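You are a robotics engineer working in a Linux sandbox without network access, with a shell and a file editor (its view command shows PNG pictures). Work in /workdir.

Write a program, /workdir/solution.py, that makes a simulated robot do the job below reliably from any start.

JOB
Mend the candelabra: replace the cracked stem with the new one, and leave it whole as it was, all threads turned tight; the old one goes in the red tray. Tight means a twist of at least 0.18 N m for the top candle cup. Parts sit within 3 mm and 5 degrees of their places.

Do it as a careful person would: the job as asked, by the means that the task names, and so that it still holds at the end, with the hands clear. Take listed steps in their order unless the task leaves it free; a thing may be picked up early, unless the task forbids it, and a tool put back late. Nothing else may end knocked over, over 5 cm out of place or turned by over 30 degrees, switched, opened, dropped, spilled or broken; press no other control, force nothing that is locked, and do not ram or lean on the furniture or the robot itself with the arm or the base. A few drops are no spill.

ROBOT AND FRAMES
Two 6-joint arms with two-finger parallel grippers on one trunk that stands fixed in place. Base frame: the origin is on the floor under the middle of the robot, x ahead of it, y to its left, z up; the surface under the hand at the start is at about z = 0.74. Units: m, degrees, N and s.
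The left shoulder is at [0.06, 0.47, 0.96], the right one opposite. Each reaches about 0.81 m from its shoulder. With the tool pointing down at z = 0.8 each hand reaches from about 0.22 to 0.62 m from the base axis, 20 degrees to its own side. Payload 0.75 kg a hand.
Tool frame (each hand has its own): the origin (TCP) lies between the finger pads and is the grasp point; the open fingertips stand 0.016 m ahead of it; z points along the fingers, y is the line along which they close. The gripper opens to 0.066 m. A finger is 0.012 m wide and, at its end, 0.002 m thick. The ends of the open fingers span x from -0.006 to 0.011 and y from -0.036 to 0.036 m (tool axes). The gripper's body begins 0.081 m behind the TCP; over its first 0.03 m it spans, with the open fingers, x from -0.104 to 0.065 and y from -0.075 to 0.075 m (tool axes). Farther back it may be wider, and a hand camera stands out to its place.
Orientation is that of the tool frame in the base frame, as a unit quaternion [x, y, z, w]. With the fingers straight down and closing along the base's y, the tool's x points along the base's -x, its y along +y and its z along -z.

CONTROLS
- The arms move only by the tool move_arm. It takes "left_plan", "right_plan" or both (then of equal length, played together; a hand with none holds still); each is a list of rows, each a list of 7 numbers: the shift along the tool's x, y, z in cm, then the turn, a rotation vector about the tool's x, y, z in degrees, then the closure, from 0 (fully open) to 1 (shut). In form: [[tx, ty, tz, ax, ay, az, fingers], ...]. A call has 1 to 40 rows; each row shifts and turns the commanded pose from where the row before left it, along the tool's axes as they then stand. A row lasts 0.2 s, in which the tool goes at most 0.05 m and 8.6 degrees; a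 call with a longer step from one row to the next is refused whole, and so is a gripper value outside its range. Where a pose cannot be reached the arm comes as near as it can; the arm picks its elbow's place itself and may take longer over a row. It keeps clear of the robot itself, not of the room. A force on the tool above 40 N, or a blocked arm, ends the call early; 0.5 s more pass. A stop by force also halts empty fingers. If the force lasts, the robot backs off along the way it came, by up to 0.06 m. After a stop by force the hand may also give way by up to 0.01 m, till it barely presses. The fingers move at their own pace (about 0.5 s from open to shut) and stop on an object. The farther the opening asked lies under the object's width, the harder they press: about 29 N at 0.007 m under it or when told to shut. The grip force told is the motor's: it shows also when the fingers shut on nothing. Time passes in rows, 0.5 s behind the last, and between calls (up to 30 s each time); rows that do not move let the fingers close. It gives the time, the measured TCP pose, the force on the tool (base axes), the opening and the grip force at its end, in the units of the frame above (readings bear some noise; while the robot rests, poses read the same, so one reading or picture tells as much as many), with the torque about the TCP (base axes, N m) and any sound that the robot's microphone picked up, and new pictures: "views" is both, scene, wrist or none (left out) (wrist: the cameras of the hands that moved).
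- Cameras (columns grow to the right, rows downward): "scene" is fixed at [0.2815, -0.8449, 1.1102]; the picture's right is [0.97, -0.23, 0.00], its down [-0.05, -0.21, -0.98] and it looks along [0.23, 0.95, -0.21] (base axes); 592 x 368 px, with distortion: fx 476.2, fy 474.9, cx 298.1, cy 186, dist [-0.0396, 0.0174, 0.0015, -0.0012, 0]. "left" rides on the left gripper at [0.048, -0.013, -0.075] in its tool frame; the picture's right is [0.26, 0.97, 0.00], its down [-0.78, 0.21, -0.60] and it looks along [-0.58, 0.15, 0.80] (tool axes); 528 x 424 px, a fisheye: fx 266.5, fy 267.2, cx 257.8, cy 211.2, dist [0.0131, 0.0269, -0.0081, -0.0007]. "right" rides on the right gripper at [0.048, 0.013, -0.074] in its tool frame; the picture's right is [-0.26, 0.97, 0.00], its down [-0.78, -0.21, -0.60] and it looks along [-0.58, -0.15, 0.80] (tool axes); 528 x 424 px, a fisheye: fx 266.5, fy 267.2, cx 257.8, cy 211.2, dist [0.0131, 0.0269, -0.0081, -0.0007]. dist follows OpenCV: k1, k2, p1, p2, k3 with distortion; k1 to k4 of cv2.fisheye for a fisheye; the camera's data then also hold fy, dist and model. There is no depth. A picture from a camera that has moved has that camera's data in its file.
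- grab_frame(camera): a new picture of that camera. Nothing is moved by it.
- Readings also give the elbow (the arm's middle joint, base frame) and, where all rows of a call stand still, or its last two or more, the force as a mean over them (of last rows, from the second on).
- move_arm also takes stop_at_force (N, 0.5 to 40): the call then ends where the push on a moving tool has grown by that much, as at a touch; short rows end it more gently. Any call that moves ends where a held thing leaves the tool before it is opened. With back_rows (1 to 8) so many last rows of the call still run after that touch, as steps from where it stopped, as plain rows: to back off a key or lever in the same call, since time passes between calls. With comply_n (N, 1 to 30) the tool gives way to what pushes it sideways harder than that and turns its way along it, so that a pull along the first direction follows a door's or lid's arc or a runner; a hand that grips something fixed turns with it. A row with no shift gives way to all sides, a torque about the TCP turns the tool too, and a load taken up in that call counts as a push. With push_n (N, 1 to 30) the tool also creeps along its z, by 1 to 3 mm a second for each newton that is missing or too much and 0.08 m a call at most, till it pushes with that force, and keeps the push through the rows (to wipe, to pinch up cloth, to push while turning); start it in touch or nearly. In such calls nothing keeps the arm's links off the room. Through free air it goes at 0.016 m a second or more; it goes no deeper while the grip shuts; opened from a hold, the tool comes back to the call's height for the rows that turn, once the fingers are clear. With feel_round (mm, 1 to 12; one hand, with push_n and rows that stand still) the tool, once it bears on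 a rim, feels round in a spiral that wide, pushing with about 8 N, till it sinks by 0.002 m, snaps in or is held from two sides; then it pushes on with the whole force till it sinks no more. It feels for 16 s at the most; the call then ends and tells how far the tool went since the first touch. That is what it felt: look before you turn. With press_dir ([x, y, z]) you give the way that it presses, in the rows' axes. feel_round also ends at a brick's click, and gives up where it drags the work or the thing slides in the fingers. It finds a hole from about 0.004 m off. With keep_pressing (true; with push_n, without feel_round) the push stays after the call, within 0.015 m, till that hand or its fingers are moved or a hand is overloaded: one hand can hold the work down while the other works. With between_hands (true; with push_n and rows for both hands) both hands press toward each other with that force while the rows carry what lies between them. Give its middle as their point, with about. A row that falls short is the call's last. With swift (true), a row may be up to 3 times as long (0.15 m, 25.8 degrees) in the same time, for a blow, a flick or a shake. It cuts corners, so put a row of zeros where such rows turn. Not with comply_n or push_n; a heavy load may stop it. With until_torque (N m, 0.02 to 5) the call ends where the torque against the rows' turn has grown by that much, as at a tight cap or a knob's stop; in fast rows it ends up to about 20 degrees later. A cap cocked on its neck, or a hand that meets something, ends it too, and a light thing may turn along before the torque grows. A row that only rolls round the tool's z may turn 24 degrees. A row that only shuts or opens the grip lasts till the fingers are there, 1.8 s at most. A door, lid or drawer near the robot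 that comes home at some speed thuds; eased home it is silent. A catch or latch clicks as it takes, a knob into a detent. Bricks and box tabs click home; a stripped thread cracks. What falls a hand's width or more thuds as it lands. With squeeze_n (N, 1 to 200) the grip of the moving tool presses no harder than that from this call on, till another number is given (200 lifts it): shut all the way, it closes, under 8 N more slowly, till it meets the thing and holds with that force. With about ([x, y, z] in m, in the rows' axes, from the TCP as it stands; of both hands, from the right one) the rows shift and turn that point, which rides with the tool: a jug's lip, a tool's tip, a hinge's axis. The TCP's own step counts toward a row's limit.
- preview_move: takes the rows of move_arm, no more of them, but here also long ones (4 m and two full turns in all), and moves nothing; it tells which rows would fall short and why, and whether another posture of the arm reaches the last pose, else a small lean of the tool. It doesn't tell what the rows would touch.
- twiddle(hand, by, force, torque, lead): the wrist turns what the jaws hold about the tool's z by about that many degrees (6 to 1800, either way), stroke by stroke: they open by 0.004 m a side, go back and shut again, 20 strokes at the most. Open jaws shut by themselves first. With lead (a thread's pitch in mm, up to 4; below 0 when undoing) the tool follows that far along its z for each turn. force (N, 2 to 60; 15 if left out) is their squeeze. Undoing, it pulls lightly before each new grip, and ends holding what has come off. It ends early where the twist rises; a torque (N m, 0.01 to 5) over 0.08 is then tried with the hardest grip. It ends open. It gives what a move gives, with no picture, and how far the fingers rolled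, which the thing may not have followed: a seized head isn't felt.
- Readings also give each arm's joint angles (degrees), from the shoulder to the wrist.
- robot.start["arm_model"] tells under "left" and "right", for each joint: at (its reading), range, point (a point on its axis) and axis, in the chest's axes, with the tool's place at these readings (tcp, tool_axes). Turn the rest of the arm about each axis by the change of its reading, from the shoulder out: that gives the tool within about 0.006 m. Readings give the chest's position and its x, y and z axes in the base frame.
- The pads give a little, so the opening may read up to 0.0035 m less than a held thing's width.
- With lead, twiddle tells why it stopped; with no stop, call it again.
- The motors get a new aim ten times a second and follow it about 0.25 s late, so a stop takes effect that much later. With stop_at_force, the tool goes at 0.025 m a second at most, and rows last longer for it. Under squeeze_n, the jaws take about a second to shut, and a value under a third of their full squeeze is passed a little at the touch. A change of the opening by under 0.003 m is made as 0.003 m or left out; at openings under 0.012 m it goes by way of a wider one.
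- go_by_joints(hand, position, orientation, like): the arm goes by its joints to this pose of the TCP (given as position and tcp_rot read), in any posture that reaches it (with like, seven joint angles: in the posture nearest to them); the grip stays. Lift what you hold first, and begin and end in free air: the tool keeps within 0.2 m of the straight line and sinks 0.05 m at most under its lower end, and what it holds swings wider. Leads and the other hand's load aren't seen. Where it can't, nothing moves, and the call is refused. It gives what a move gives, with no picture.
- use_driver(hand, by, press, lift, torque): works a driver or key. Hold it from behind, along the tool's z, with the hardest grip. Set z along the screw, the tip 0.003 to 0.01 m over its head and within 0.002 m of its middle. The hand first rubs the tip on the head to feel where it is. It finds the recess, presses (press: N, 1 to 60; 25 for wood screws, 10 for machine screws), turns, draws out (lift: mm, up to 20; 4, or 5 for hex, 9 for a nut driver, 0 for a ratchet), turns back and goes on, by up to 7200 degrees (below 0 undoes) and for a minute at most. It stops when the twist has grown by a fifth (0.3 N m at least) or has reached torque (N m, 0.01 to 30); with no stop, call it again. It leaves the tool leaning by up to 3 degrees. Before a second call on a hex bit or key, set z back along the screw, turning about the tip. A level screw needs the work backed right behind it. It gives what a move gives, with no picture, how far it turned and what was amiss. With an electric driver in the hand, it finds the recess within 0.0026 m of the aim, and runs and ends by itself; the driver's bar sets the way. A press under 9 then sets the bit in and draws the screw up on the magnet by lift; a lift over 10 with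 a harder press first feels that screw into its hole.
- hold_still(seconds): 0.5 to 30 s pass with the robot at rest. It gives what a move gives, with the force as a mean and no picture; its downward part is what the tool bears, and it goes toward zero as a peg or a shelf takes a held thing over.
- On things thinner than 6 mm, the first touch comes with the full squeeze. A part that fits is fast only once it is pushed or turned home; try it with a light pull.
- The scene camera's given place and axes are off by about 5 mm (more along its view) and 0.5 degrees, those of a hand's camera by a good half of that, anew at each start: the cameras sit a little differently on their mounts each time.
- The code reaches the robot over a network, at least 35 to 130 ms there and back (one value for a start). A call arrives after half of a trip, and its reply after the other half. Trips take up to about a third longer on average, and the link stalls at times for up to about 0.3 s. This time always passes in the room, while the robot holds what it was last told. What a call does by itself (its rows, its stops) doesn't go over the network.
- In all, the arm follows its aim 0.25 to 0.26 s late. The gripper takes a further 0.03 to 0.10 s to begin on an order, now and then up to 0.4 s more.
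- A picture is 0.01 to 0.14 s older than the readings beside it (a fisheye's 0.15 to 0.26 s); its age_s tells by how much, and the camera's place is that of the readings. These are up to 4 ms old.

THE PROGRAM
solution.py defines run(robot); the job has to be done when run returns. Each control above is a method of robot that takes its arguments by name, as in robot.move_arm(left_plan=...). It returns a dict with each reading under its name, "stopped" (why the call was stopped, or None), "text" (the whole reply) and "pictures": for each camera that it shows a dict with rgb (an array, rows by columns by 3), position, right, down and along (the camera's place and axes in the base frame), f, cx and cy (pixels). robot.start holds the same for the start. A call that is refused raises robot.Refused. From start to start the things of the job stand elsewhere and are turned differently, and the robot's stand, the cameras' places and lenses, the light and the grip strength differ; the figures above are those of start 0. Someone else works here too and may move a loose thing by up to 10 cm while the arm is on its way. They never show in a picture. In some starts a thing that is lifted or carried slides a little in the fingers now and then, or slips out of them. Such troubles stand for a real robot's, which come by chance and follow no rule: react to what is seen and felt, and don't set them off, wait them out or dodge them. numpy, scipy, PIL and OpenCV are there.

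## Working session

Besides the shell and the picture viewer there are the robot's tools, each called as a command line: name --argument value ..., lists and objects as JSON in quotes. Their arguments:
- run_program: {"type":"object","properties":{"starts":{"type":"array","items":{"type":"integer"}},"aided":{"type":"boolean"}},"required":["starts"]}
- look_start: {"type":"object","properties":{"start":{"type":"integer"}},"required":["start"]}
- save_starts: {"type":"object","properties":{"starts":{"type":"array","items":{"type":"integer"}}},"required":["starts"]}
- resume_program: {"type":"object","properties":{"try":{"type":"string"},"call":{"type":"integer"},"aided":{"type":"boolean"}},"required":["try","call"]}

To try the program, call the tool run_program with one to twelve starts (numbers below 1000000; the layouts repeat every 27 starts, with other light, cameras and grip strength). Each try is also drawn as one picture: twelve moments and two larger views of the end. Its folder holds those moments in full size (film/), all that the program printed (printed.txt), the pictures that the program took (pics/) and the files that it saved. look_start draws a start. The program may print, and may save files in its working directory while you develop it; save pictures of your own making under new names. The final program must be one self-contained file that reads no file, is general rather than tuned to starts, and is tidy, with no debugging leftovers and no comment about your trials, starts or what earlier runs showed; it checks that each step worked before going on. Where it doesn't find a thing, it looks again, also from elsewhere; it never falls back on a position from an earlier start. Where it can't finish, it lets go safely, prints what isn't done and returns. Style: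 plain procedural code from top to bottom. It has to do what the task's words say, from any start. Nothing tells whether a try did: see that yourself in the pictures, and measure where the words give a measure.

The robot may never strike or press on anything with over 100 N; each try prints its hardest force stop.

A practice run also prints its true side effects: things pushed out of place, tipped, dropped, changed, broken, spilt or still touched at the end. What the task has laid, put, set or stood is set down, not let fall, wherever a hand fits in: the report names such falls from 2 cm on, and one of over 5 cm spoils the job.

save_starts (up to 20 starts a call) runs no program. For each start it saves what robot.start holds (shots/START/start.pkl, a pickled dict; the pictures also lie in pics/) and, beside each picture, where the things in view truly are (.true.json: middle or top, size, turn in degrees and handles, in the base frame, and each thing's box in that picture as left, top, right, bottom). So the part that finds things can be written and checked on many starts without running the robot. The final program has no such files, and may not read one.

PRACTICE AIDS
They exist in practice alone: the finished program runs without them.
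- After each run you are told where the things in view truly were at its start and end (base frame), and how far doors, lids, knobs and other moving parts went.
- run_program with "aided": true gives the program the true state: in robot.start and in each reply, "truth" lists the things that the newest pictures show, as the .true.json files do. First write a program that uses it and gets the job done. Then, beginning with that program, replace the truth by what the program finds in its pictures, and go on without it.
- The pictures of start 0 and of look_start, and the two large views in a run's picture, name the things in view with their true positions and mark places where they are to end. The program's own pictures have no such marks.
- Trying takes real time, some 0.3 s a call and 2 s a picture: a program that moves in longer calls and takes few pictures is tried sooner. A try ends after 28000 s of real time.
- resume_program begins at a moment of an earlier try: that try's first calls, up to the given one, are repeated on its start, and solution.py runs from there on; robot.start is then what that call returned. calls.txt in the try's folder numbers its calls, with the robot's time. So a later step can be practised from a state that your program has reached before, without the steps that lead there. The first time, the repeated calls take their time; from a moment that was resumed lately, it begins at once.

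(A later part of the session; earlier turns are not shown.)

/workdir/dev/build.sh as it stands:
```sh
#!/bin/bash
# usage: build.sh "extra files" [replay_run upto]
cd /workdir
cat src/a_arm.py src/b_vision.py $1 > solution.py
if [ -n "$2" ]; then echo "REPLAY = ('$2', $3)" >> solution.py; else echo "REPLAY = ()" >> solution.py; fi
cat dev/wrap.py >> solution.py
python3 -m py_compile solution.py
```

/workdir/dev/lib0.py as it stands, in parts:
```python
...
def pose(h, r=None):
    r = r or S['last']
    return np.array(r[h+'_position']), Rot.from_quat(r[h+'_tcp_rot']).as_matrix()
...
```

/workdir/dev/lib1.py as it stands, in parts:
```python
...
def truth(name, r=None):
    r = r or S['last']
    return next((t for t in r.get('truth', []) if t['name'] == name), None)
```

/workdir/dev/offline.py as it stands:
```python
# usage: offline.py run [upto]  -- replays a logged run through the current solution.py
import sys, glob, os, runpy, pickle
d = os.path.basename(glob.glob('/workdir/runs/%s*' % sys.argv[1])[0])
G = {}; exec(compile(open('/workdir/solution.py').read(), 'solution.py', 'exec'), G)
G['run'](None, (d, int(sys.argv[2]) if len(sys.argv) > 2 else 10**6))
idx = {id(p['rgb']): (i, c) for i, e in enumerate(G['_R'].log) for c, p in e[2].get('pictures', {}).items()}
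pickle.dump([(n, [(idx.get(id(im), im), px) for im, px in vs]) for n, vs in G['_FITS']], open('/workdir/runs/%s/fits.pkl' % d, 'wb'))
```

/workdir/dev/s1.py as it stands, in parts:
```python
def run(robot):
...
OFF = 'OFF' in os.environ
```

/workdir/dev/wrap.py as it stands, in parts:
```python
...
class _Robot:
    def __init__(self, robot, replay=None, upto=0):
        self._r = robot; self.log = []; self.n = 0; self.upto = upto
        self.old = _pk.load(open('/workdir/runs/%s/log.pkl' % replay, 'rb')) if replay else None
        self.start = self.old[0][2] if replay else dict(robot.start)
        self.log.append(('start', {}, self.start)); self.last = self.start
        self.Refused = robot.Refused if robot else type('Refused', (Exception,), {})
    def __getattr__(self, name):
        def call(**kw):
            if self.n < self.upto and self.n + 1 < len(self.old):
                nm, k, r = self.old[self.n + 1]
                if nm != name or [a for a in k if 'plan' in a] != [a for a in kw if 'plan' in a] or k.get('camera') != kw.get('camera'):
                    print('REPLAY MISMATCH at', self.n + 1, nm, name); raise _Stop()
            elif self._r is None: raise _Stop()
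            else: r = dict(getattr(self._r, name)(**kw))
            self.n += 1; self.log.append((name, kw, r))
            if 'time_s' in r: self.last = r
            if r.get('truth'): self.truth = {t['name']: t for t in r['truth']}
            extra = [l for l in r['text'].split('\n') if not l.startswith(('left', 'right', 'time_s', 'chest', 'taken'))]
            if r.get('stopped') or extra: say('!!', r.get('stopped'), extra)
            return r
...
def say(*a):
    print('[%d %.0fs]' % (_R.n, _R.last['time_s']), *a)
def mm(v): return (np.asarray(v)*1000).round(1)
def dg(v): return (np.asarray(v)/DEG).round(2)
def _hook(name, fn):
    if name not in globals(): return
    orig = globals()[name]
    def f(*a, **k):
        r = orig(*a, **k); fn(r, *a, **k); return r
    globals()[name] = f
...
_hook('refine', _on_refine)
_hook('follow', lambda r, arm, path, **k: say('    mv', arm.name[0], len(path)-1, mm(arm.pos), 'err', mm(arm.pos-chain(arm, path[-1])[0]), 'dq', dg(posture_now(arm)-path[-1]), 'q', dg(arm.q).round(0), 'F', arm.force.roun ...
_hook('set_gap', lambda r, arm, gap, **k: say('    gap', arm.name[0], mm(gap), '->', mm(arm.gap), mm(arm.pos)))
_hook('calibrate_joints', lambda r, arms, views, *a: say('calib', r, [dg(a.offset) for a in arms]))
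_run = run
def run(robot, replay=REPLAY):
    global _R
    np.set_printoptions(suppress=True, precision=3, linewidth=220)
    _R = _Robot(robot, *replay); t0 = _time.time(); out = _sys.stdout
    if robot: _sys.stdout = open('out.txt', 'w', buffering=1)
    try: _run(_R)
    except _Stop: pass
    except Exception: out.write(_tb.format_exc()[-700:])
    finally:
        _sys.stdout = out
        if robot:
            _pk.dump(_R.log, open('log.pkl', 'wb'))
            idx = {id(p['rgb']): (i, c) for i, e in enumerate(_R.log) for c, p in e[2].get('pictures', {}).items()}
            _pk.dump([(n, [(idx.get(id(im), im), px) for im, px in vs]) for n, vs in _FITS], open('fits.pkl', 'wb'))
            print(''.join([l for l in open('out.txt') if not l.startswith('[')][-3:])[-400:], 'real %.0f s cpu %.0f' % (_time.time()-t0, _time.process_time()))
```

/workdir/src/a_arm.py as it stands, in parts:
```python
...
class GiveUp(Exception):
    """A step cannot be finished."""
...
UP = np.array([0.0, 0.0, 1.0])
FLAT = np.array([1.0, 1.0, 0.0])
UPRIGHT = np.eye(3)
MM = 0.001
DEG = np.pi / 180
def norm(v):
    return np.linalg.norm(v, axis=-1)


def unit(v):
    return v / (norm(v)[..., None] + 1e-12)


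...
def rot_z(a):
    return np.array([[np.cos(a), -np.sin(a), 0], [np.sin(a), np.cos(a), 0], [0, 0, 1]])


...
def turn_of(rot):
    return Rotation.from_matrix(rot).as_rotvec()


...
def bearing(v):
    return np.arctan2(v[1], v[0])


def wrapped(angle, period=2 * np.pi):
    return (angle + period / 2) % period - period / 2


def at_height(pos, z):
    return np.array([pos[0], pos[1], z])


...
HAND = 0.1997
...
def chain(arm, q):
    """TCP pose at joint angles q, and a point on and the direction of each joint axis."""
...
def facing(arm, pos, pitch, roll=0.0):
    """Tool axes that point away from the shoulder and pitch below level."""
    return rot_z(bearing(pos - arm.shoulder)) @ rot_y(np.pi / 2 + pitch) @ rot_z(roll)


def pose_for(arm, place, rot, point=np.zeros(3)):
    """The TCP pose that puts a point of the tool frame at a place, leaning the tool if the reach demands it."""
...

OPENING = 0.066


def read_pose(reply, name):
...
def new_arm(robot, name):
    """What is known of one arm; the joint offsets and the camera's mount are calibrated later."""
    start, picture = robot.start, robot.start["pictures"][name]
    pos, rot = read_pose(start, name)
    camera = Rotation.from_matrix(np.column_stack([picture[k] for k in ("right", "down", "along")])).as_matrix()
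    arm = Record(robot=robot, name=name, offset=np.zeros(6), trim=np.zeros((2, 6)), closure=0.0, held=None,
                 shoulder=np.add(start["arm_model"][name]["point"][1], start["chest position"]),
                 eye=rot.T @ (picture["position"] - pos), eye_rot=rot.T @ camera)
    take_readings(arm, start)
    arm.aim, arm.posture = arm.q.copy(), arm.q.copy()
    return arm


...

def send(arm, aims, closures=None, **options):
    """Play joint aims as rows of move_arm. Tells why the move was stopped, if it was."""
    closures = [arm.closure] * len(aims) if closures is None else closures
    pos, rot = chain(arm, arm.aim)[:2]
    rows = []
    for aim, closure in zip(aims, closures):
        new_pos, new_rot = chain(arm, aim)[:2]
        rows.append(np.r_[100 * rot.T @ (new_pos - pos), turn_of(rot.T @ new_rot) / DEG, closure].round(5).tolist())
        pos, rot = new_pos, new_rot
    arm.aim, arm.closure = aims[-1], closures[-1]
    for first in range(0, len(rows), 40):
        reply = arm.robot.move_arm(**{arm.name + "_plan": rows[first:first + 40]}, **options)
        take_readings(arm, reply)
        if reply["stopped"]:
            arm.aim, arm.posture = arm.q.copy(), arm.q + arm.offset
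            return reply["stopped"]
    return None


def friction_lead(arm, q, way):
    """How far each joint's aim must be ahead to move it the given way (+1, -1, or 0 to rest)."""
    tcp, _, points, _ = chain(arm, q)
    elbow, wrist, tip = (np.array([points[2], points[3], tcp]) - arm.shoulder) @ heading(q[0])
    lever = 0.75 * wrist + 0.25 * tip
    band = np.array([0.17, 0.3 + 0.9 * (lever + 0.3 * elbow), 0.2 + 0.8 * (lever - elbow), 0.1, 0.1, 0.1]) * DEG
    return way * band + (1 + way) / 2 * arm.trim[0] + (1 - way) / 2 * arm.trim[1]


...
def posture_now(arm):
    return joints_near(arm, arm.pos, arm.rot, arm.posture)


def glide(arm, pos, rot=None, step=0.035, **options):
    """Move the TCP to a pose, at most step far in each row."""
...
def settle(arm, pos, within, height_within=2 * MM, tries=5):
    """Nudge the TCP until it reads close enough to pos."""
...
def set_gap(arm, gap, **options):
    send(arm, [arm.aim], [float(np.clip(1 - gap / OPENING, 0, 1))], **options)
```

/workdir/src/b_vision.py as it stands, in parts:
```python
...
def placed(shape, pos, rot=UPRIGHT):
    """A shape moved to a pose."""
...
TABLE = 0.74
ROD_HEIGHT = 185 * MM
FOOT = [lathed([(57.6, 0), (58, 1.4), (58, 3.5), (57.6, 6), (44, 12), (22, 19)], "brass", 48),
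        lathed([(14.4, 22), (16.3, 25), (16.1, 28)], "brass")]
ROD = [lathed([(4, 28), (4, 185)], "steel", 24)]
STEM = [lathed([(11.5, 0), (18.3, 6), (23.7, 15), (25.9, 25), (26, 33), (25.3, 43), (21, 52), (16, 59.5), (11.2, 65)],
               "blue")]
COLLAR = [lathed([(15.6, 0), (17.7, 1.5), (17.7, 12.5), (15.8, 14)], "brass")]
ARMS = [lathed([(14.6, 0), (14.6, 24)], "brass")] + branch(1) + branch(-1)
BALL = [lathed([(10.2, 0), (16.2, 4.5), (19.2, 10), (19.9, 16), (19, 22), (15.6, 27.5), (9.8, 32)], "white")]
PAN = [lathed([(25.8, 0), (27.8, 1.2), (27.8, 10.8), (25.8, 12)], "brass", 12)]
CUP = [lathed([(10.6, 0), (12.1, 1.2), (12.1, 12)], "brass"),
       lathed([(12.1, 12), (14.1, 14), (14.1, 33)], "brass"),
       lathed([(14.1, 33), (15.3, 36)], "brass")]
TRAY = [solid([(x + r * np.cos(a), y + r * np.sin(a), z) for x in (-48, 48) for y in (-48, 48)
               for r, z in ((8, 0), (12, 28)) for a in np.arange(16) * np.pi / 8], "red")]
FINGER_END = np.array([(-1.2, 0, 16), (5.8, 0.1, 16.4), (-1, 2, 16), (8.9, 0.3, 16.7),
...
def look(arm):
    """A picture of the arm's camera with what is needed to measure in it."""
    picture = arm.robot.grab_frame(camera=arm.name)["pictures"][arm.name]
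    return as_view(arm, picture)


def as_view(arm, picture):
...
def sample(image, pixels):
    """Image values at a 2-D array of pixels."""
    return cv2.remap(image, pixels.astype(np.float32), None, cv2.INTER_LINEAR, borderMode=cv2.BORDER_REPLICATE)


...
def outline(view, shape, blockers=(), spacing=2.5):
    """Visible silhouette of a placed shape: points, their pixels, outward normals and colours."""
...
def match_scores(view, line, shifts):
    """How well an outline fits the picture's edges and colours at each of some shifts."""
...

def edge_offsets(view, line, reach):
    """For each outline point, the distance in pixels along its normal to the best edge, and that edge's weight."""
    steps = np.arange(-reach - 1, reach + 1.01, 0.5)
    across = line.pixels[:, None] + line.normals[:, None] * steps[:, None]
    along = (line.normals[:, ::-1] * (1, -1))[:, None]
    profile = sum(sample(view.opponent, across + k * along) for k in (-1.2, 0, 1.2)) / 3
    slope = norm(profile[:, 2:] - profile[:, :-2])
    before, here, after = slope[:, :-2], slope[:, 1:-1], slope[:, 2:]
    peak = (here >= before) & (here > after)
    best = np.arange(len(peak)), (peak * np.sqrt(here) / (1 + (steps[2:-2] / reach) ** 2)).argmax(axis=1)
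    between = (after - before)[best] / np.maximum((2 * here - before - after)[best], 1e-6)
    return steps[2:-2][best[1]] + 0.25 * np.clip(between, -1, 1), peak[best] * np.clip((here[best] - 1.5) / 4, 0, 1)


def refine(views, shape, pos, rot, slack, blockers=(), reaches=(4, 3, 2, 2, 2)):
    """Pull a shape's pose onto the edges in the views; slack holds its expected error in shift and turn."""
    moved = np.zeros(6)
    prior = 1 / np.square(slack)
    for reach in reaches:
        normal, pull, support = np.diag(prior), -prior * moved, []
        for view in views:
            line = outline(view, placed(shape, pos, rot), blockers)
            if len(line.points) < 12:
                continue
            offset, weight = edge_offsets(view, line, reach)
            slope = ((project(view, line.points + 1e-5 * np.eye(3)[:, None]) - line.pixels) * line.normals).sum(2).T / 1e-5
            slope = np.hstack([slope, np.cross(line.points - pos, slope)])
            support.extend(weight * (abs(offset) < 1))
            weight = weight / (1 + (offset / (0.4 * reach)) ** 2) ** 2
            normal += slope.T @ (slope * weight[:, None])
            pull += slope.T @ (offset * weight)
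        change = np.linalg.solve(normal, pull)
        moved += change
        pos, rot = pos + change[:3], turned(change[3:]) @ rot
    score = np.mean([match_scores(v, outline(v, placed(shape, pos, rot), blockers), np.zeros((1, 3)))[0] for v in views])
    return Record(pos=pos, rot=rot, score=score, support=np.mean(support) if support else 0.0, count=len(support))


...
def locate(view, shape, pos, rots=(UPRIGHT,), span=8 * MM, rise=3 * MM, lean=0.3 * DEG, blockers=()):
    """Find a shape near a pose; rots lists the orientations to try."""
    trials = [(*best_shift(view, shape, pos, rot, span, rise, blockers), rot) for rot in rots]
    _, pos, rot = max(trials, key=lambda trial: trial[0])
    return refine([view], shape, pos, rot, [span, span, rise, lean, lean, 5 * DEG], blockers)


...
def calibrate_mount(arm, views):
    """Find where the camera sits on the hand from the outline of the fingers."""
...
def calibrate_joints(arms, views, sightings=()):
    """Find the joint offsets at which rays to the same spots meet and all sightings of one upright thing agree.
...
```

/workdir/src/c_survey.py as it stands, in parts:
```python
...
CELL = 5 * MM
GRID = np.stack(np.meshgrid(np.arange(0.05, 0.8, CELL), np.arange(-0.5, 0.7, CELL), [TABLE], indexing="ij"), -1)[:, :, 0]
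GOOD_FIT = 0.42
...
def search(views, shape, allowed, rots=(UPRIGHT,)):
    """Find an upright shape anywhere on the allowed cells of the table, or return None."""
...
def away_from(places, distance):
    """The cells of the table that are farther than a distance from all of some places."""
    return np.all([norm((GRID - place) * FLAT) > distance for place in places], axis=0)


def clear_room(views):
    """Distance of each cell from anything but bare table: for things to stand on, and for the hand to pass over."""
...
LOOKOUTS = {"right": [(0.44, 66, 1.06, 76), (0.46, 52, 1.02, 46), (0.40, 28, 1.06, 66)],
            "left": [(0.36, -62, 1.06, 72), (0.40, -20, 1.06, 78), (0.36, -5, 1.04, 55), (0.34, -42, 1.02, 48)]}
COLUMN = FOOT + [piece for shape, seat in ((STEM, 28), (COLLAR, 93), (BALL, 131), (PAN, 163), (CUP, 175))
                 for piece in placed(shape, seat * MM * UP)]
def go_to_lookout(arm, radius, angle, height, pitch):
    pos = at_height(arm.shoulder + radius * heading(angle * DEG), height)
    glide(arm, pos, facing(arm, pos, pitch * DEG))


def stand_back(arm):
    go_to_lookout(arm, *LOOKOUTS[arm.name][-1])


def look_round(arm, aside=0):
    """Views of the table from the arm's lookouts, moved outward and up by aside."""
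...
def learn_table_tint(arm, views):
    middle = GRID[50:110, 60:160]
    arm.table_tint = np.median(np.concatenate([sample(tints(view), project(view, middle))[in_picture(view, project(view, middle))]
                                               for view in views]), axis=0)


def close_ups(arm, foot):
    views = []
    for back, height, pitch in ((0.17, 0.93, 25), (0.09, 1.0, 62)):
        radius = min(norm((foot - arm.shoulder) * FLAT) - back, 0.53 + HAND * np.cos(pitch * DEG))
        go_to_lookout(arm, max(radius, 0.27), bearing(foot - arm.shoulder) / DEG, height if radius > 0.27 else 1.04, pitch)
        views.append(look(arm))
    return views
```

```bash
cd /workdir && python3 - <<'E'
s=open('src/a_arm.py').read()
a=s.index("def send("); b=s.index("    for first in range(0, len(rows), 40):")
s=s[:a]+'''def rows_between(arm, before, aim):
    """Rows of move_arm that take the commanded pose from one set of joint aims to the next."""
    (pos, rot), (new_pos, new_rot) = chain(arm, before)[:2], chain(arm, aim)[:2]
    shift, turn = 100 * rot.T @ (new_pos - pos), turn_of(rot.T @ new_rot) / DEG
    only_rolls = np.array_equal(before[:5], aim[:5])
    if norm(shift) > 4.9 or norm(turn) > (23.5 if only_rolls else 8.5):
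        return rows_between(arm, before, (before + aim) / 2) + rows_between(arm, (before + aim) / 2, aim)
    return [np.r_[shift, turn, arm.closure].round(5).tolist()]


def send(arm, aims, **options):
    """Play joint aims with move_arm. Tells why the move was stopped, if it was."""
    rows = [row for before, aim in zip([arm.aim, *aims], aims) for row in rows_between(arm, before, aim)]
    arm.aim = aims[-1]
'''+s[b:]
s=s.replace('''    send(arm, [arm.aim], [float(np.clip(1 - gap / OPENING, 0, 1))], **options)''','''    arm.closure = float(np.clip(1 - gap / OPENING, 0, 1))
    send(arm, [arm.aim], **options)''')
open('src/a_arm.py','w').write(s)
s=open('dev/wrap.py').read()
s=s.replace("format_exc()[-700:])","format_exc()[-500:])")
open('dev/wrap.py','w').write(s)
E
cat > dev/par.sh <<'E'
#!/bin/bash
# par.sh pattern grep : offline-replay all runs matching pattern
cd /workdir; ls runs | grep -E "$1" | OFF=1 OMP_NUM_THREADS=1 xargs -P2 -I{} sh -c "python3 dev/offline.py {} > runs/{}/off.txt 2>&1; grep -E '$2|Error|GiveUp|MISMATCH' runs/{}/off.txt | sed 's/  */ /g; s/^/{} /' | cut -c1-${W:-230}"
E
chmod +x dev/par.sh; dev/build.sh "src/c_survey.py dev/s1.py"; time dev/par.sh "013_start(29|44|43|27|30)" "RES|dark2"
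```

```text
013_start29 [6 8s] fit#0 r dark2 [-2.4 0.6 5.7] tilt [ 0.2 -0. ] yaw 0 sc 0.91 sup 0.95 n 244
013_start29 [14 20s] fit#1 l dark2 [-1.8 0.3 5.7] tilt [-0.1 -0. ] yaw 0 sc 0.91 sup 0.94 n 247
013_start29 RES [([-9.0, -2.0, 4.0], 0.71), ([-7.0, -0.0, 0.0], 8.0), ([-4.0, 1.0, -2.0], 0.68), ([6.0, 16.0, -24.0], 0.86)] [-1. 1. -1. 3. 2. 2.] [ 3. 0. -0. -7. 0. -2.]
013_start27 [6 8s] fit#0 r dark2 [ 1.2 -0.5 -2.5] tilt [-0.3 -0. ] yaw -0 sc 0.92 sup 0.94 n 273
013_start27 [14 20s] fit#1 l dark2 [-0.7 -1.2 -0.7] tilt [-0.2 -0. ] yaw 0 sc 0.91 sup 0.93 n 270
013_start27 RES [([-2.0, 1.0, 7.0], 0.71), ([-1.0, 2.0, 2.0], 8.0), ([1.0, 2.0, -0.0], 0.68), ([0.0, 5.0, -1.0], 0.89)] [ 0. 0. -1. -0. 2. 2.] [ 3. 1. -0. -7. -2. 5.]
013_start30 [6 8s] fit#0 r dark2 [ 1.3 -0.8 0.3] tilt [-0.2 0.1] yaw -0 sc 0.92 sup 0.94 n 260
013_start30 [14 20s] fit#1 l dark2 [1.3 0.7 0.8] tilt [ 0.1 -0.1] yaw -0 sc 0.91 sup 0.94 n 261
013_start30 RES [([-7.0, -1.0, 6.0], 0.72), ([-5.0, 1.0, 0.0], 8.0), ([-1.0, 2.0, -5.0], 0.62), ([-2.0, 5.0, -9.0], 0.94)] [ 0. -0. 0. -1. 2. -2.] [ 1. -1. 1. -3. -1. -7.]
013_start43 [6 8s] fit#0 r dark2 [-0.1 -0. 0.1] tilt [ 0. -0.2] yaw -0 sc 0.91 sup 0.93 n 265
013_start43 [14 20s] fit#1 l dark2 [ 1.5 2.1 -1.8] tilt [-0. -0.4] yaw 0 sc 0.91 sup 0.93 n 275
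013_start43 RES [([-2.0, -1.0, 10.0], 0.73), ([1.0, 2.0, 2.0], 8.0), ([3.0, 5.0, -6.0], 0.7), ([11.0, 9.0, -11.0], 0.9)] [ 0. -0. -0. 0. 1. -5.] [ 0. 0. -1. -1. -0. 7.]
013_start44 [6 8s] fit#0 r dark2 [ 0.2 -2.1 0.7] tilt [-0. 0.1] yaw -0 sc 0.92 sup 0.94 n 260
013_start44 [14 20s] fit#1 l dark2 [-0.1 -2.4 5.5] tilt [ 0.2 -0.3] yaw 0 sc 0.91 sup 0.93 n 249
013_start44 RES [([-0.0, 3.0, 2.0], 0.68), ([2.0, 4.0, 0.0], 7.0), ([3.0, 5.0, -2.0], 0.55), ([6.0, 5.0, -2.0], 0.86)] [ 0. -0. 0. 1. -0. 0.] [-0. -0. -0. 2. -1. -2.]
real	0m25.249s
user	0m41.555s
sys	0m1.977s
```

```bash
cd /workdir && grep red1 runs/013_start30/off.txt | head -3 | cut -c1-110; python3 - <<'E'
import pickle, glob, numpy as np, cv2, subprocess, re
ids=[re.search(r'fit#(\d+)',l).group(1) for l in open('runs/013_start30/off.txt') if 'red1' in l][:3]
subprocess.run(['python3','dev/fits.py','013_start30','3','0.69']+ids)
top=cv2.imread('dev/m.png')
ims=[]
for f in sorted(glob.glob('dev/room_*.pkl')):
    (a,b),foot,T=pickle.load(open(f,'rb'))
    ims.append(np.dstack([(b>0)*90,(a>0)*100+np.clip(a*1500,0,150),(a>0)*100]).astype(np.uint8)[::-1,::-1])
W=np.hstack(ims); W=cv2.resize(W,(top.shape[1],int(W.shape[0]*top.shape[1]/W.shape[1])))
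cv2.imwrite('dev/m.png',np.vstack([top,W]))
E
```

```text
[14 20s]   fit#41 r red1 [ 419.8 -160.   735.5] tilt [-0.1  0. ] yaw 77 sc 0.93 sup 0.96 n 98
[14 20s]   fit#42 r red1 [ 420.7 -160.7  736.1] tilt [-0.1  0. ] yaw 77 sc 0.90 sup 0.84 n 94
[14 20s]   fit#43 r red1 [ 421.5 -156.1  730.9] tilt [-0.   0.1] yaw 78 sc 0.94 sup 0.88 n 82
```

View /workdir/dev/m.png

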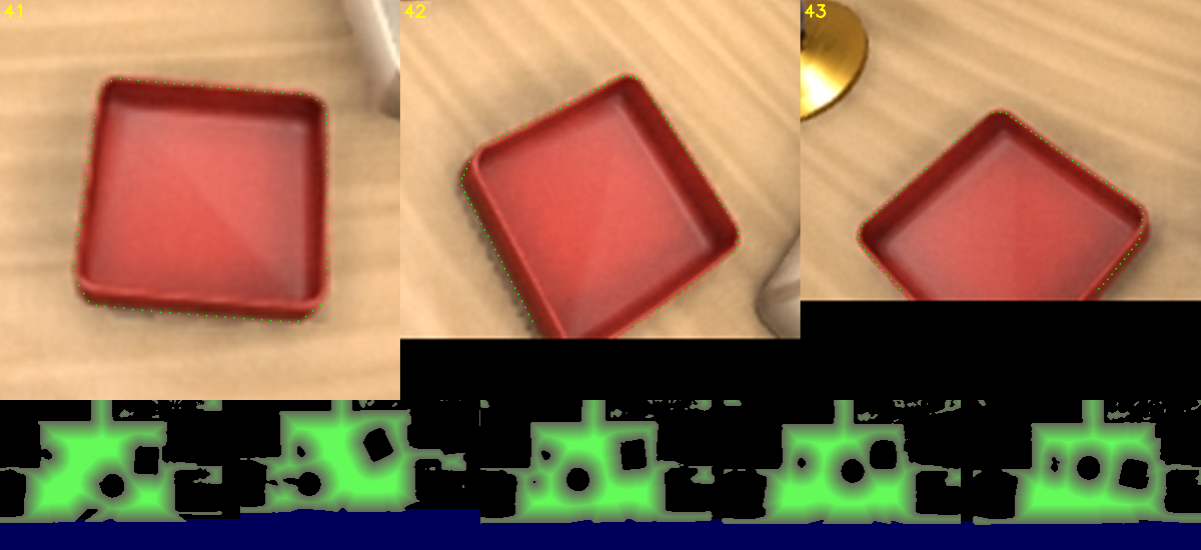

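```bash
cd /workdir && sed -i 's/for r, z in ((8, 0), (12, 28))/for r, z in ((10, 0), (12, 24))/' src/b_vision.py && cat >> src/c_survey.py <<'E'


def new_part(name, shape, seat, width, grip, pitch):
    """A part that sits seat mm up the rod and is gripped across its width, the TCP grip mm above its underside."""
    return Record(name=name, shape=shape, seat=seat * MM, width=width * MM, grip=grip * MM, pitch=pitch * DEG,
                  pos=None, rot=UPRIGHT, mounted=True)


def new_job(robot):
    job = Record(left=new_arm(robot, "left"), right=new_arm(robot, "right"),
                 old=new_part("cracked stem", STEM, 28, 52, 37, 25), new=new_part("new stem", STEM, 28, 52, 37, 25),
                 collar=new_part("collar", COLLAR, 93, 35.4, 20, 72), branches=new_part("arm piece", ARMS, 107, 29.2, 21, 90),
                 ball=new_part("ball", BALL, 131, 39.8, 22, 72), pan=new_part("drip pan", PAN, 163, 54.5, 20, 72),
                 cup=new_part("candle cup", CUP, 175, 28.5, 25, 90))
    job.parts = [job.old, job.new, job.collar, job.branches, job.ball, job.pan, job.cup]
    job.new.mounted = False
    return job


def search_round(arms, views, shape, name, allowed, rots=(UPRIGHT,)):
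    """Search the views for a thing; where it isn't found, look round from elsewhere."""
    for aside in (0.04, -0.02, None):
        fit = search(views, shape, allowed, rots)
        if fit:
            return Record(pos=at_height(fit.pos, TABLE), rot=fit.rot)
        if aside is not None:
            views = [view for arm in arms for view in look_round(arm, aside)]
    raise GiveUp("the %s is nowhere to be seen" % name)


def survey(job):
    """Calibrate both arms and find the candelabra, the new stem, the tray and the free table."""
    arms, views = [job.left, job.right], []
    for arm in reversed(arms):
        own = [as_view(arm, arm.robot.start["pictures"][arm.name])] + look_round(arm)
        learn_table_tint(arm, own)
        calibrate_mount(arm, own)
        views += own
    calibrate_joints(arms, views)
    job.foot = search_round(arms, views, COLUMN, "candelabra", GRID[..., 0] > 0).pos
    views += close_ups(job.right, job.foot)
    stand_back(job.right)
    views += close_ups(job.left, job.foot)
    for span in (25 * MM, 10 * MM):
        sightings = [(view, COLUMN, locate(view, COLUMN, job.foot, span=span, rise=span / 2, lean=2 * DEG)) for view in views]
        share, job.foot = calibrate_joints(arms, views, [s for s in sightings if s[2].score > GOOD_FIT])
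    if share < 0.5:
        raise GiveUp("the arms' readings cannot be matched with their pictures")
    yaws = [rot_z(angle * DEG) for angle in range(0, 180, 3)]
    hub = job.foot + job.branches.seat * UP
    job.branches.rot = max(yaws, key=lambda rot: sum(score_at(view, ARMS, hub, rot) for view in views[-4:]))
    job.new.pos = search_round(arms, views, STEM, job.new.name, away_from([job.foot], 0.07)).pos
    job.tray = search_round(arms, views, TRAY, "tray", away_from([job.foot], 0.07), yaws[:30:3])
    job.room, job.headroom = clear_room(views)


# ---------------------------------------------------------------- choosing where to set parts down

# The hand seen from above, as discs: distance outward from the TCP, and radius.
STEEP_HAND = [(-0.08, 0.055), (-0.02, 0.085), (0.06, 0.045)]
LOW_HAND = [(-0.07, 0.08), (-0.12, 0.08), (-0.2, 0.055)]
RIGHT_PITCH = 45 * DEG


def hand_discs(arm, pos, hand):
    return [(pos + along * unit((pos - arm.shoulder) * FLAT), radius) for along, radius in hand]


def part_discs(part, pos, lengthwise):
    if part.shape is ARMS:
        return [(pos + along * lengthwise, 0.022) for along in (-0.076, -0.038, 0, 0.038, 0.076)]
    return [(pos, part.width / 2)]


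def clearance(discs, others):
    return np.min([norm((a - b) * FLAT) - r - s for a, r in discs for b, s in others], axis=0)


def clearance_on(room, discs):
    return np.min([sample(room, ((pos - GRID[0, 0]) / CELL)[..., 1::-1]) - radius for pos, radius in discs], axis=0)


def best_place(job, margins):
    """The cell whose smallest margin is the widest; among ample ones, one near the candelabra."""
    margin = np.min(margins, axis=0)
    if margin.max() < -0.015:
        raise GiveUp("there is no room on the table")
    return GRID.reshape(-1, 3)[(np.minimum(margin, 0.025) - 0.02 * norm(GRID - job.foot)).argmax()]


def plan_places(job):
    """Choose the place where stems change hands, and one for each part that is still on the rod."""
    left, right = job.left, job.right
    radius, outward = norm((GRID - left.shoulder) * FLAT), unit((GRID - left.shoulder) * FLAT)
    tall = [(job.foot, 0.015), (job.new.pos, 0.015)]
    standing = [disc for part in job.parts if not part.mounted for disc in part_discs(part, part.pos, part.rot[:, 0])]
    low_hands = hand_discs(left, GRID, LOW_HAND) + hand_discs(right, GRID, LOW_HAND[:2])
    job.relay = best_place(job, [radius - 0.34, 0.64 - radius, 0.71 - norm((GRID - right.shoulder) * FLAT),
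                                 job.room - 0.045, clearance_on(job.headroom, low_hands[:3]),
                                 clearance(low_hands + hand_discs(left, GRID, STEEP_HAND), tall),
                                 clearance(low_hands, standing)])
    kept_free = (hand_discs(left, job.relay, LOW_HAND + [(0, 0.05)]) + hand_discs(right, job.relay, [(-0.08, 0.06)])
                 + hand_discs(left, job.foot, LOW_HAND[:2]))
    for part in (job.branches, job.collar, job.cup, job.ball, job.pan):
        if part is job.cup and job.branches.mounted:
            tall += part_discs(job.branches, job.foot, job.branches.rot[:, 0])
        if part.mounted:
            discs = part_discs(part, GRID, outward)
            part.place = best_place(job, [radius - 0.25, 0.57 + HAND * np.cos(part.pitch) - radius,
                                          job.room - 0.045, clearance_on(job.room, discs) - 0.01,
                                          clearance(discs, kept_free), clearance(discs + [(GRID, 0.045)], standing),
                                          clearance(hand_discs(left, GRID, STEEP_HAND), tall)])
            standing += part_discs(part, part.place, unit((part.place - left.shoulder) * FLAT))
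E
python3 - <<'E'
s=open('src/b_vision.py').read()
s=s.replace('''def edge_offsets(''','''def score_at(view, shape, pos, rot, blockers=()):
    return match_scores(view, outline(view, placed(shape, pos, rot), blockers), np.zeros((1, 3)))[0]


def edge_offsets(''')
s=s.replace('''    score = np.mean([match_scores(v, outline(v, placed(shape, pos, rot), blockers), np.zeros((1, 3)))[0] for v in views])''','''    score = np.mean([score_at(view, shape, pos, rot, blockers) for view in views])''')
open('src/b_vision.py','w').write(s)
E
cat > dev/t2.py <<'E'
import pickle, glob, json
for f in ('a_arm','b_vision','c_survey'): exec(open('src/%s.py'%f).read())
ims=[]; M=[]
_bp=best_place
def best_place(job,m):
    M.append(int(min(99,1000*np.min(m,axis=0).max()))); return _bp(job,[x+0.0 for x in m]) if M[-1]>-15 else GRID.reshape(-1,3)[np.min(m,axis=0).argmax()]
for s in range(27):
    T={}
    for f in glob.glob('shots/%d/pics/*.true.json'%s):
        j=json.load(open(f)); j=j if isinstance(j,list) else j.get('things')
        for t in j: T[t['name']]=t
    job=new_job(Record(start=pickle.load(open('shots/%d/start.pkl'%s,'rb'))))
    P=lambda n,d: at_height(T[n]['centre'] if n in T else d,TABLE)
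    job.foot=P('candelabra foot',None); job.new.pos=P('new stem',(.48,.28)); job.branches.rot=rot_z(T['candelabra foot']['yaw']*DEG)
    tray=P('red tray',(.5,-.12)); ring=P('cedar ring',P('tub',(.567,job.new.pos[1]+.2))+(-.232,.025,0)); dx=ring[0]-.335; br=P('brush',(.37,tray[1]-.25))
    X,Y=GRID[...,0],GRID[...,1]
    bare=(X>.205+dx)&(X<.67+dx)&(Y<ring[1]-.095)&(Y>br[1]+.08)&~((X>.47+dx)&(Y>ring[1]-.145))&~((X>.47+dx)&(Y<br[1]+.15))&(norm(GRID-job.foot)>.06)&(norm(GRID-job.new.pos)>.02)&(abs(GRID-tray).max(-1)>.063)
    job.room,job.headroom=[cv2.distanceTransform(m.astype(np.uint8),cv2.DIST_L2,5)*CELL for m in (bare,bare|(X<.21+dx))]
    M.clear(); plan_places(job)
    print(s,M,int(1000*clearance(hand_discs(job.left,job.foot,LOW_HAND),[(job.new.pos,.026)])),end=' | ')
    im=cv2.resize(np.dstack([bare*110]*3).astype(np.uint8),None,fx=2,fy=2)
    def dr(ds,c):
        for p,r in ds: cv2.circle(im,tuple(int(v) for v in (2*(p-GRID[0,0])/CELL)[1::-1]),int(2*r/CELL),c,1)
    dr(hand_discs(job.left,job.relay,LOW_HAND)+[(job.relay,.026)],(255,100,0)); dr(hand_discs(job.left,job.foot,LOW_HAND),(255,0,255)); dr(part_discs(job.branches,job.foot,job.branches.rot[:,0]),(0,0,255))
    for p in job.parts[2:]: dr(part_discs(p,p.place,unit((p.place-job.left.shoulder)*FLAT)),(0,255,255))
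    ims.append(im[::-1,::-1][30:270,70:390])
ims.append(ims[0]*0)
cv2.imwrite('dev/m.png',cv2.resize(np.vstack([np.hstack(ims[i:i+7]) for i in range(0,28,7)]),None,fx=.65,fy=.65,interpolation=cv2.INTER_AREA))
E
time python3 dev/t2.py
```

```text
0 [60, 32, 66, 37, 32, 32] 94 | 1 [46, 24, 28, 3, 25, 2] 76 | 2 [54, 33, 35, 10, 14, 9] 90 | 3 [59, 28, 32, 9, 14, 9] 8 | 4 [44, 41, 37, 29, 16, 8] 113 | 5 [93, 17, 34, 34, 23, 13] 8 | 6 [52, 11, 31, 4, 15, 4] 45 | 7 [64, 12, 34, 29, 22, 11] 8 | 8 [34, 43, 46, 15, 23, 21] 123 | 9 [70, 35, 44, 18, 15, 6] 4 | 10 [41, 66, 77, 79, 54, 54] 184 | 11 [34, 21, 52, 9, 22, 16] 56 | 12 [18, 43, 56, 57, 41, 41] 168 | 13 [40, 38, 51, 53, 42, 23] 149 | 14 [8, 26, 39, 36, 19, 16] 117 | 15 [51, 28, 35, 24, 19, 19] 80 | 16 [30, 63, 69, 51, 51, 46] 212 | 17 [88, 48, 67, 49, 58, 54] 110 | 18 [54, 11, 33, 12, 29, 19] 38 | 19 [64, 38, 35, 14, 17, 9] 76 | 20 [18, 33, 46, 9, 21, 7] 110 | 21 [46, 4, 44, 30, 29, 29] 5 | 22 [62, 23, 30, 22, 29, 22] 39 | 23 [59, 25, 34, 29, 22, 1] 47 | 24 [29, 22, 29, 23, 24, 9] 58 | 25 [54, 53, 42, 23, 35, 21] 134 | 26 [48, 44, 67, 40, 39, 13] 126 | 
real	0m8.818s
user	0m8.703s
sys	0m0.240s
```

View /workdir/dev/m.png

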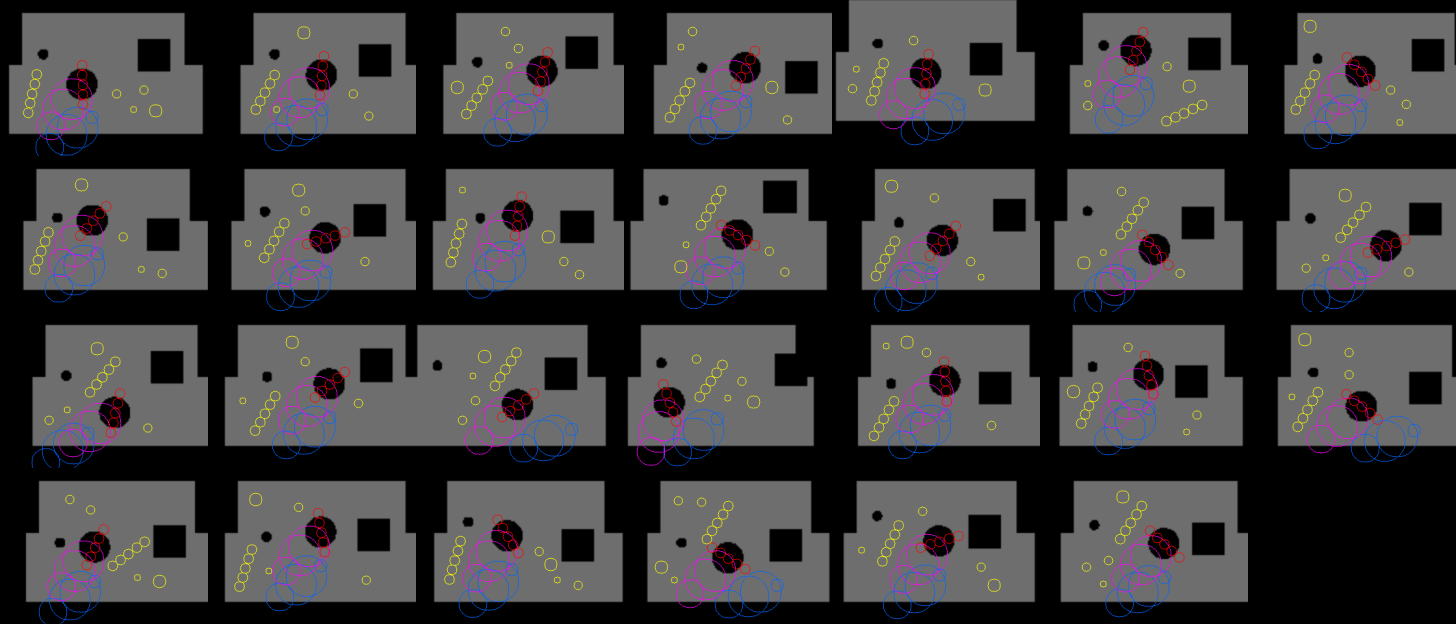

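```bash
cd /workdir && python3 - <<'E'
s=open('src/c_survey.py').read()
a=s.index("def new_part("); b=s.index("    job.parts = [")
s=s[:a]+'''def new_part(name, shape, seat, width, weight, pitch, height, pad, yaws=(0,)):
    """A part that sits seat mm up the rod. It is gripped with the tool's point pad at a height on its axis."""
    return Record(name=name, shape=shape, seat=seat * MM, width=width * MM, weight=weight, pitch=pitch * DEG,
                  height=height * MM, pad=np.array(pad) * MM, yaws=[rot_z(yaw * DEG) for yaw in yaws],
                  pos=None, rot=UPRIGHT, mounted=True)


def new_job(robot):
    job = Record(left=new_arm(robot, "left"), right=new_arm(robot, "right"),
                 old=new_part("cracked stem", STEM, 28, 52, 0, 25, 34, (3, 0, 5)),
                 new=new_part("new stem", STEM, 28, 52, 0, 25, 34, (3, 0, 5)),
                 collar=new_part("collar", COLLAR, 93, 35.4, 0, 72, 6, (3, 0, 13)),
                 branches=new_part("arm piece", ARMS, 107, 29.2, 0, 90, 10, (3, 0, 10), (-4, 0, 4)),
                 ball=new_part("ball", BALL, 131, 39.8, 0, 72, 16, (3, 0, 6)),
                 pan=new_part("drip pan", PAN, 163, 54.5, 0, 72, 6, (3, 0, 13), (-10, 0, 10)),
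                 cup=new_part("candle cup", CUP, 175, 28.5, 0, 90, 17, (0, 0, 8)))
'''+s[b:]
s=s.replace('''    job.room, job.headroom = clear_room(views)
''','''    job.room, job.headroom = clear_room(views)
''')
open('src/c_survey.py','w').write(s)
s=open('src/a_arm.py').read()
s=s.replace("closure=0.0, held=None,","closure=0.0, held=None, load=0.0,")
s=s.replace('''    tcp, _, points, _ = chain(arm, q)
    elbow''','''    tcp, _, points, axes = chain(arm, q)
    elbow''')
s=s.replace('''    return way * band + (1''','''    sag = np.cross(axes, tcp - points) @ UP * arm.load / JOINT_STIFFNESS
    return sag + way * band + (1''')
s=s.replace("OPENING = 0.066\n","OPENING = 0.066\nJOINT_STIFFNESS = np.array([75, 75, 75, 50, 50, 50])\n")
open('src/a_arm.py','w').write(s)
E
cat > src/d_handle.py <<'E'


# ---------------------------------------------------------------- picking up and setting down

class Dropped(Exception):
    """A part has left the fingers."""


TRAVEL_HEIGHT = 1.0
STAND_OFF = 60 * MM


def stack(job, without=None):
    """The shape of the foot with the parts that are on its rod now."""
    return FOOT + ROD + [piece for part in job.parts if part.mounted and part is not without
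                         for piece in placed(part.shape, part.seat * UP, part.rot)]


def move(arm, pos, rot=None, **options):
    """Glide, and make sure that what the hand held is still in it."""
    stopped = glide(arm, pos, rot, **options)
    if arm.held and arm.gap < 0.6 * arm.held.width:
        raise Dropped()
    return stopped


def rise(arm, height=TRAVEL_HEIGHT, **options):
    if arm.pos[2] < height - 10 * MM:
        move(arm, *pose_for(arm, at_height(arm.pos, height), chain(arm, arm.posture)[1]), **options)


def travel(arm, pos, rot):
    """Go up, over everything on the table, and down to a pose."""
    rise(arm)
    move(arm, *pose_for(arm, at_height(pos, max(pos[2], TRAVEL_HEIGHT)), rot))
    if pos[2] < TRAVEL_HEIGHT:
        move(arm, pos, rot, step=0.02)


def sight(job, view, part, span):
    """Locate a part that stands on the table or sits on the rod, and note where it is."""
    rots = [yaw @ part.rot for yaw in part.yaws]
    fit = locate(view, part.shape, part.pos, rots, span, 4 * MM, 1 * DEG, placed(stack(job, part), job.foot))
    if fit.score < GOOD_FIT:
        return False
    part.pos, part.rot = fit.pos, rot_z(bearing(fit.rot[:, 0]))
    return True


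def grip_pose(arm, part, pitch, roll, back=0.0):
    """The TCP pose for gripping a part where it is, or some way back along the fingers."""
    if part.shape is ARMS:
        roll = wrapped(bearing(part.pos - arm.shoulder) - bearing(part.rot[:, 0]), np.pi)
    place = part.pos + part.height * UP
    return pose_for(arm, place, facing(arm, place, pitch, roll), part.pad + back * UP)


def reach_for(job, arm, part, pitch, roll=0.0):
    """Bring the open fingers round a part."""
    if part.mounted:
        part.pos = job.foot + part.seat * UP
    arm.closure = 0.0
    travel(arm, *grip_pose(arm, part, pitch, roll, STAND_OFF))
    if not sight(job, look(arm), part, 14 * MM):
        raise GiveUp("the %s is not where it was" % part.name)
    move(arm, *grip_pose(arm, part, pitch, roll, 0.6 * STAND_OFF), step=0.01)
    move(arm, *grip_pose(arm, part, pitch, roll, 1 * MM), step=0.008)


def close_on(job, arm, part):
    """Centre the open fingers on the part between them and grip it."""
    if not sight(job, look(arm), part, 7 * MM):
        raise GiveUp("the %s is not between the fingers" % part.name)
    settle(arm, part.pos + part.height * UP - arm.rot @ part.pad, 1 * MM, 1.2 * MM, tries=3)
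    set_gap(arm, 0)
    if abs(arm.gap - part.width) > 5 * MM:
        raise GiveUp("the fingers did not close on the %s" % part.name)
    arm.held = part
    part.hold = Record(pos=(part.pos - arm.pos) @ arm.rot * (1, 0, 1), rot=arm.rot.T @ part.rot)


def check_hold(arm):
    """Measure how the held part sits in the fingers. Returns the view."""
    part, view = arm.held, look(arm)
    rots = [view.tool @ part.hold.rot @ yaw for yaw in part.yaws]
    fit = locate(view, part.shape, view.tcp + view.tool @ part.hold.pos, rots, 6 * MM, 6 * MM, 2 * DEG)
    if fit.score < GOOD_FIT:
        raise Dropped()
    part.hold = Record(pos=(fit.pos - view.tcp) @ view.tool, rot=view.tool.T @ fit.rot)
    return view


def carry_pose(arm, pos, yaw=None):
    """The TCP pose that has the held part upright at pos."""
    hold = arm.held.hold
    pitch = np.arctan2(-hold.rot[2, 2], -hold.rot[0, 2])
    rot = facing(arm, pos, pitch)
    if yaw is not None:
        rot = rot_z(wrapped(yaw - bearing(rot @ hold.rot[:, 0]))) @ rot
    return pose_for(arm, pos, rot, hold.pos)


def let_go(arm):
    """Open the fingers and back away from the part."""
    part, arm.held, arm.load = arm.held, None, 0.0
    set_gap(arm, part.width + 16 * MM)
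    rot = chain(arm, arm.posture)[1]
    move(arm, *pose_for(arm, arm.pos - 45 * MM * rot[:, 2], rot), step=0.012)


def lift_off_rod(job, arm):
    part = arm.held
    part.mounted, arm.load = False, part.weight
    move(arm, *pose_for(arm, at_height(arm.pos + arm.rot @ part.hold.pos, TABLE + ROD_HEIGHT + 15 * MM),
                        chain(arm, arm.posture)[1], part.hold.pos), step=0.006)


def take_off(job, part):
    reach_for(job, job.left, part, part.pitch)
    close_on(job, job.left, part)
    lift_off_rod(job, job.left)


def pick_up(job, arm, part, pitch):
    reach_for(job, arm, part, pitch)
    close_on(job, arm, part)
    arm.load = part.weight


def set_down(job, arm, place):
    """Stand the held part at a place."""
    part = arm.held
    travel(arm, *carry_pose(arm, place + 70 * MM * UP))
    check_hold(arm)
    move(arm, *carry_pose(arm, place + 10 * MM * UP), step=0.015)
    move(arm, *carry_pose(arm, place - 2 * MM * UP), step=0.003, learn=False)
    part.pos, part.rot = at_height(arm.pos + arm.rot @ part.hold.pos, place[2]), rot_z(bearing(arm.rot @ part.hold.rot[:, 0]))
    let_go(arm)


# ---------------------------------------------------------------- the thread

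STROKE = 315 * DEG


def roll_to(arm, angle, step=23 * DEG, **options):
    """Turn the wrist alone."""
    turn = np.eye(6)[5] * (angle - arm.posture[5])
    count = int(abs(turn[5]) / step) + 1
    arm.posture = arm.posture + turn
    return send(arm, [arm.aim + turn * (k + 1) / count for k in range(count)], **options)


def unscrew(job):
    arm, cup = job.left, job.cup
    reach_for(job, arm, cup, cup.pitch, STROKE / 2)
    for stroke in range(12):
        close_on(job, arm, cup)
        roll_to(arm, -STROKE / 2)
        if stroke >= 7:
            start = arm.pos
            move(arm, *pose_for(arm, start + 7 * MM * UP, chain(arm, arm.posture)[1]), step=0.003, learn=False)
            if arm.force[2] > -6:
                return lift_off_rod(job, arm)
            move(arm, start, step=0.003, learn=False)
        arm.held = None
        set_gap(arm, cup.width + 16 * MM)
        roll_to(arm, STROKE / 2)
    raise GiveUp("the candle cup does not come off")
E
cat > dev/m1.py <<'E'
def run(robot):
    job = new_job(robot); left, right = job.left, job.right
    survey(job); plan_places(job)
    say('PLAN', mm(job.foot), dg(bearing(job.branches.rot[:, 0])), [(p.name, mm(p.place)[:2]) for p in job.parts[2:]], mm(job.relay))
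    unscrew(job); set_down(job, left, job.cup.place)
    for part in (job.pan, job.ball, job.branches, job.collar):
        take_off(job, part)
        if part is job.branches: job.yaw = bearing(part.rot[:, 0])
        check_hold(left); set_down(job, left, part.place); look(left)
    take_off(job, job.old); check_hold(left); set_down(job, left, job.relay); rise(left); go_to_lookout(left, *LOOKOUTS['left'][1])
    pick_up(job, right, job.old, RIGHT_PITCH); set_down(job, right, job.tray.pos + 4*MM*UP); look(right); rise(right); stand_back(right)
    pick_up(job, left, job.new, 72*DEG); set_down(job, left, job.relay)
    pick_up(job, left, job.new, job.new.pitch)
    more(job)
def more(job): pass
E
python3 - <<'E'
s=open('/workdir/dev/wrap.py').read()
s=s.replace('''            if r.get('truth'): self.truth = {t['name']: t for t in r['truth']}
''','''            if r.get('truth') and name == 'grab_frame':
                ch = []
                for t in r['truth']:
                    o = self.truth.get(t['name']); self.truth[t['name']] = t
                    if o and 'centre' in t and 'yaw' in t and (o['centre'], o['yaw'], o.get('tilt')) != (t['centre'], t['yaw'], t.get('tilt')): ch.append('%s %d %d %d y%d t%d' % (t['name'].replace('new stem', 'new').split()[-1], *np.round(np.array(t['centre'])*1000), t['yaw'], t.get('tilt') or 0))
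                if ch: say('TRUTH', '; '.join(ch))
''')
s=s.replace("self.n = 0;","self.n = 0; self.truth = {};")
s=s.replace("_run = run\n",'''def _on_send(r, arm, aims, **k):
    e = _R.log[-1][2]
    if 'aim' in e: arm.aim = e['aim']
    else: e['aim'] = arm.aim.copy()
_hook('send', _on_send)
_hook('roll_to', lambda r, arm, *a, **k: say('    roll', dg(arm.q[5]), 'lag', dg(arm.aim[5]-arm.q[5]), mm(arm.pos), 'F', arm.force.round(1), 'Tz', arm.torque[2], 'gap', mm(arm.gap)))
_hook('check_hold', lambda r, arm: say('  HOLD', mm(arm.held.hold.pos), 'pitch %.1f side %.1f' % (np.arctan2(-arm.held.hold.rot[2, 2], -arm.held.hold.rot[0, 2])/DEG, arm.held.hold.rot[1, 2]/DEG)))
_run = run
''')
s=s.replace("'dq', dg(posture_now(arm)-path[-1]), 'q', dg(arm.q).round(0),","'q', dg(arm.q[3:]).round(0),")
open('/workdir/dev/wrap.py','w').write(s)
E
sed -i 's#cat src/a_arm.py src/b_vision.py \$1#cat src/a_arm.py src/b_vision.py src/c_survey.py src/d_handle.py $1#' dev/build.sh; dev/build.sh dev/m1.py; python3 dev/offline.py 013_start29 | tail -3 | cut -c1-200
```

```text
[14 20s]   fit#14 l brass9 [373.9 504.2 746.1] tilt [-0. -0.] yaw -1 sc 0.09 sup 0.26 n 182
[14 20s]   fit#15 l brass9 [393.7 469.6 735.4] tilt [ 0.2 -0.1] yaw 0 sc 0.17 sup 0.24 n 176
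[14 20s]   fit#16 r brass9 [372.7 496.1 739.8] tilt [0. 0.] yaw 0 sc 0.11 sup 0.29 n 123
```

run_program --starts '[29]' --aided true

```text
start 29: the program ran to its end; ended at 238 s after 141 calls; force stops 0; side effects: none; picture: runs/014_start29/film.png
truly, at the start (base frame, m): candelabra foot middle [0.449, 0.038, 0.833], turned -14.0 degrees; new stem middle [0.484, 0.286, 0.773], turned -74.0 degrees; brass collar middle [0.449, 0.038, 0.84], turned -14.0 degrees; brass arm piece middle [0.449, 0.038, 0.87], turned -14.0 degrees; white china ball middle [0.449, 0.038, 0.887], turned -14.0 degrees; brass drip pan middle [0.449, 0.038, 0.909], turned -14.0 degrees; top candle cup middle [0.449, 0.038, 0.933], turned -14.0 degrees; cracked stem middle [0.449, 0.038, 0.8], turned -14.0 degrees; scrap tray top [0.521, -0.115, 0.744], turned -91.0 degrees; red tray middle [0.521, -0.115, 0.754], turned -91.0 degrees; cedar block middle [0.295, -0.385, 0.779], turned -73.0 degrees; brush middle [0.37, -0.385, 0.784], turned -88.0 degrees; folded grey shorts middle [0.336, -0.382, 0.763], turned -89.0 degrees; folded black shorts middle [0.323, -0.392, 0.747], turned -91.0 degrees
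truly, at the end (base frame, m): candelabra foot middle [0.451, 0.027, 0.833], turned 9.0 degrees; new stem middle [0.484, 0.286, 0.773], turned -74.0 degrees; brass collar middle [0.451, 0.027, 0.84], turned 9.0 degrees; brass arm piece middle [0.451, 0.027, 0.87], turned 9.0 degrees; white china ball middle [0.603, 0.173, 0.756], turned 29.0 degrees; brass drip pan middle [0.628, 0.327, 0.746], turned 44.0 degrees; top candle cup middle [0.386, 0.383, 0.758], turned -130.0 degrees; cracked stem middle [0.451, 0.027, 0.8], turned 9.0 degrees; scrap tray top [0.521, -0.115, 0.744], turned -91.0 degrees; red tray middle [0.521, -0.115, 0.754], turned -91.0 degrees; brush middle [0.37, -0.385, 0.784], turned -88.0 degrees; folded grey shorts middle [0.336, -0.382, 0.763], turned -89.0 degrees; green t-shirt middle [0.57, -0.351, 0.776], its own corners (two of the hem, then the upper outer ends) [[0.491, -0.355, 0.745], [0.563, -0.347, 0.745], [0.619, -0.449, 0.745], [0.515, -0.274, 0.745]], the middle of its top edge [0.654, -0.374, 0.749], 21% lying open; folded black shorts middle [0.323, -0.392, 0.747], turned -91.0 degrees; white tray middle [0.567, -0.36, 0.765], turned -90.0 degrees; candelabra leaflet middle [0.779, -0.175, 0.873], turned -90.0 degrees
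Traceback (most recent call last):
  File "solution.py", line 1108, in run
    try: _run(_R)
         ~~~~^^^^
  File "solution.py", line 1035, in run
    take_off(job, part)
    ~~~~~~~~^^^^^^^^^^^
  File "solution.py", line 978, in take_off
    reach_for(job, job.left, part, part.pitch)
    ~~~~~~~~~^^^^^^^^^^^^^^^^^^^^^^^^^^^^^^^^^
  File "solution.py", line 924, in reach_for
    raise GiveUp("the %s is not where it was" % part.name)
<run_path>.GiveUp: the arm piece is not where it was
 real 450 s cpu 18
```

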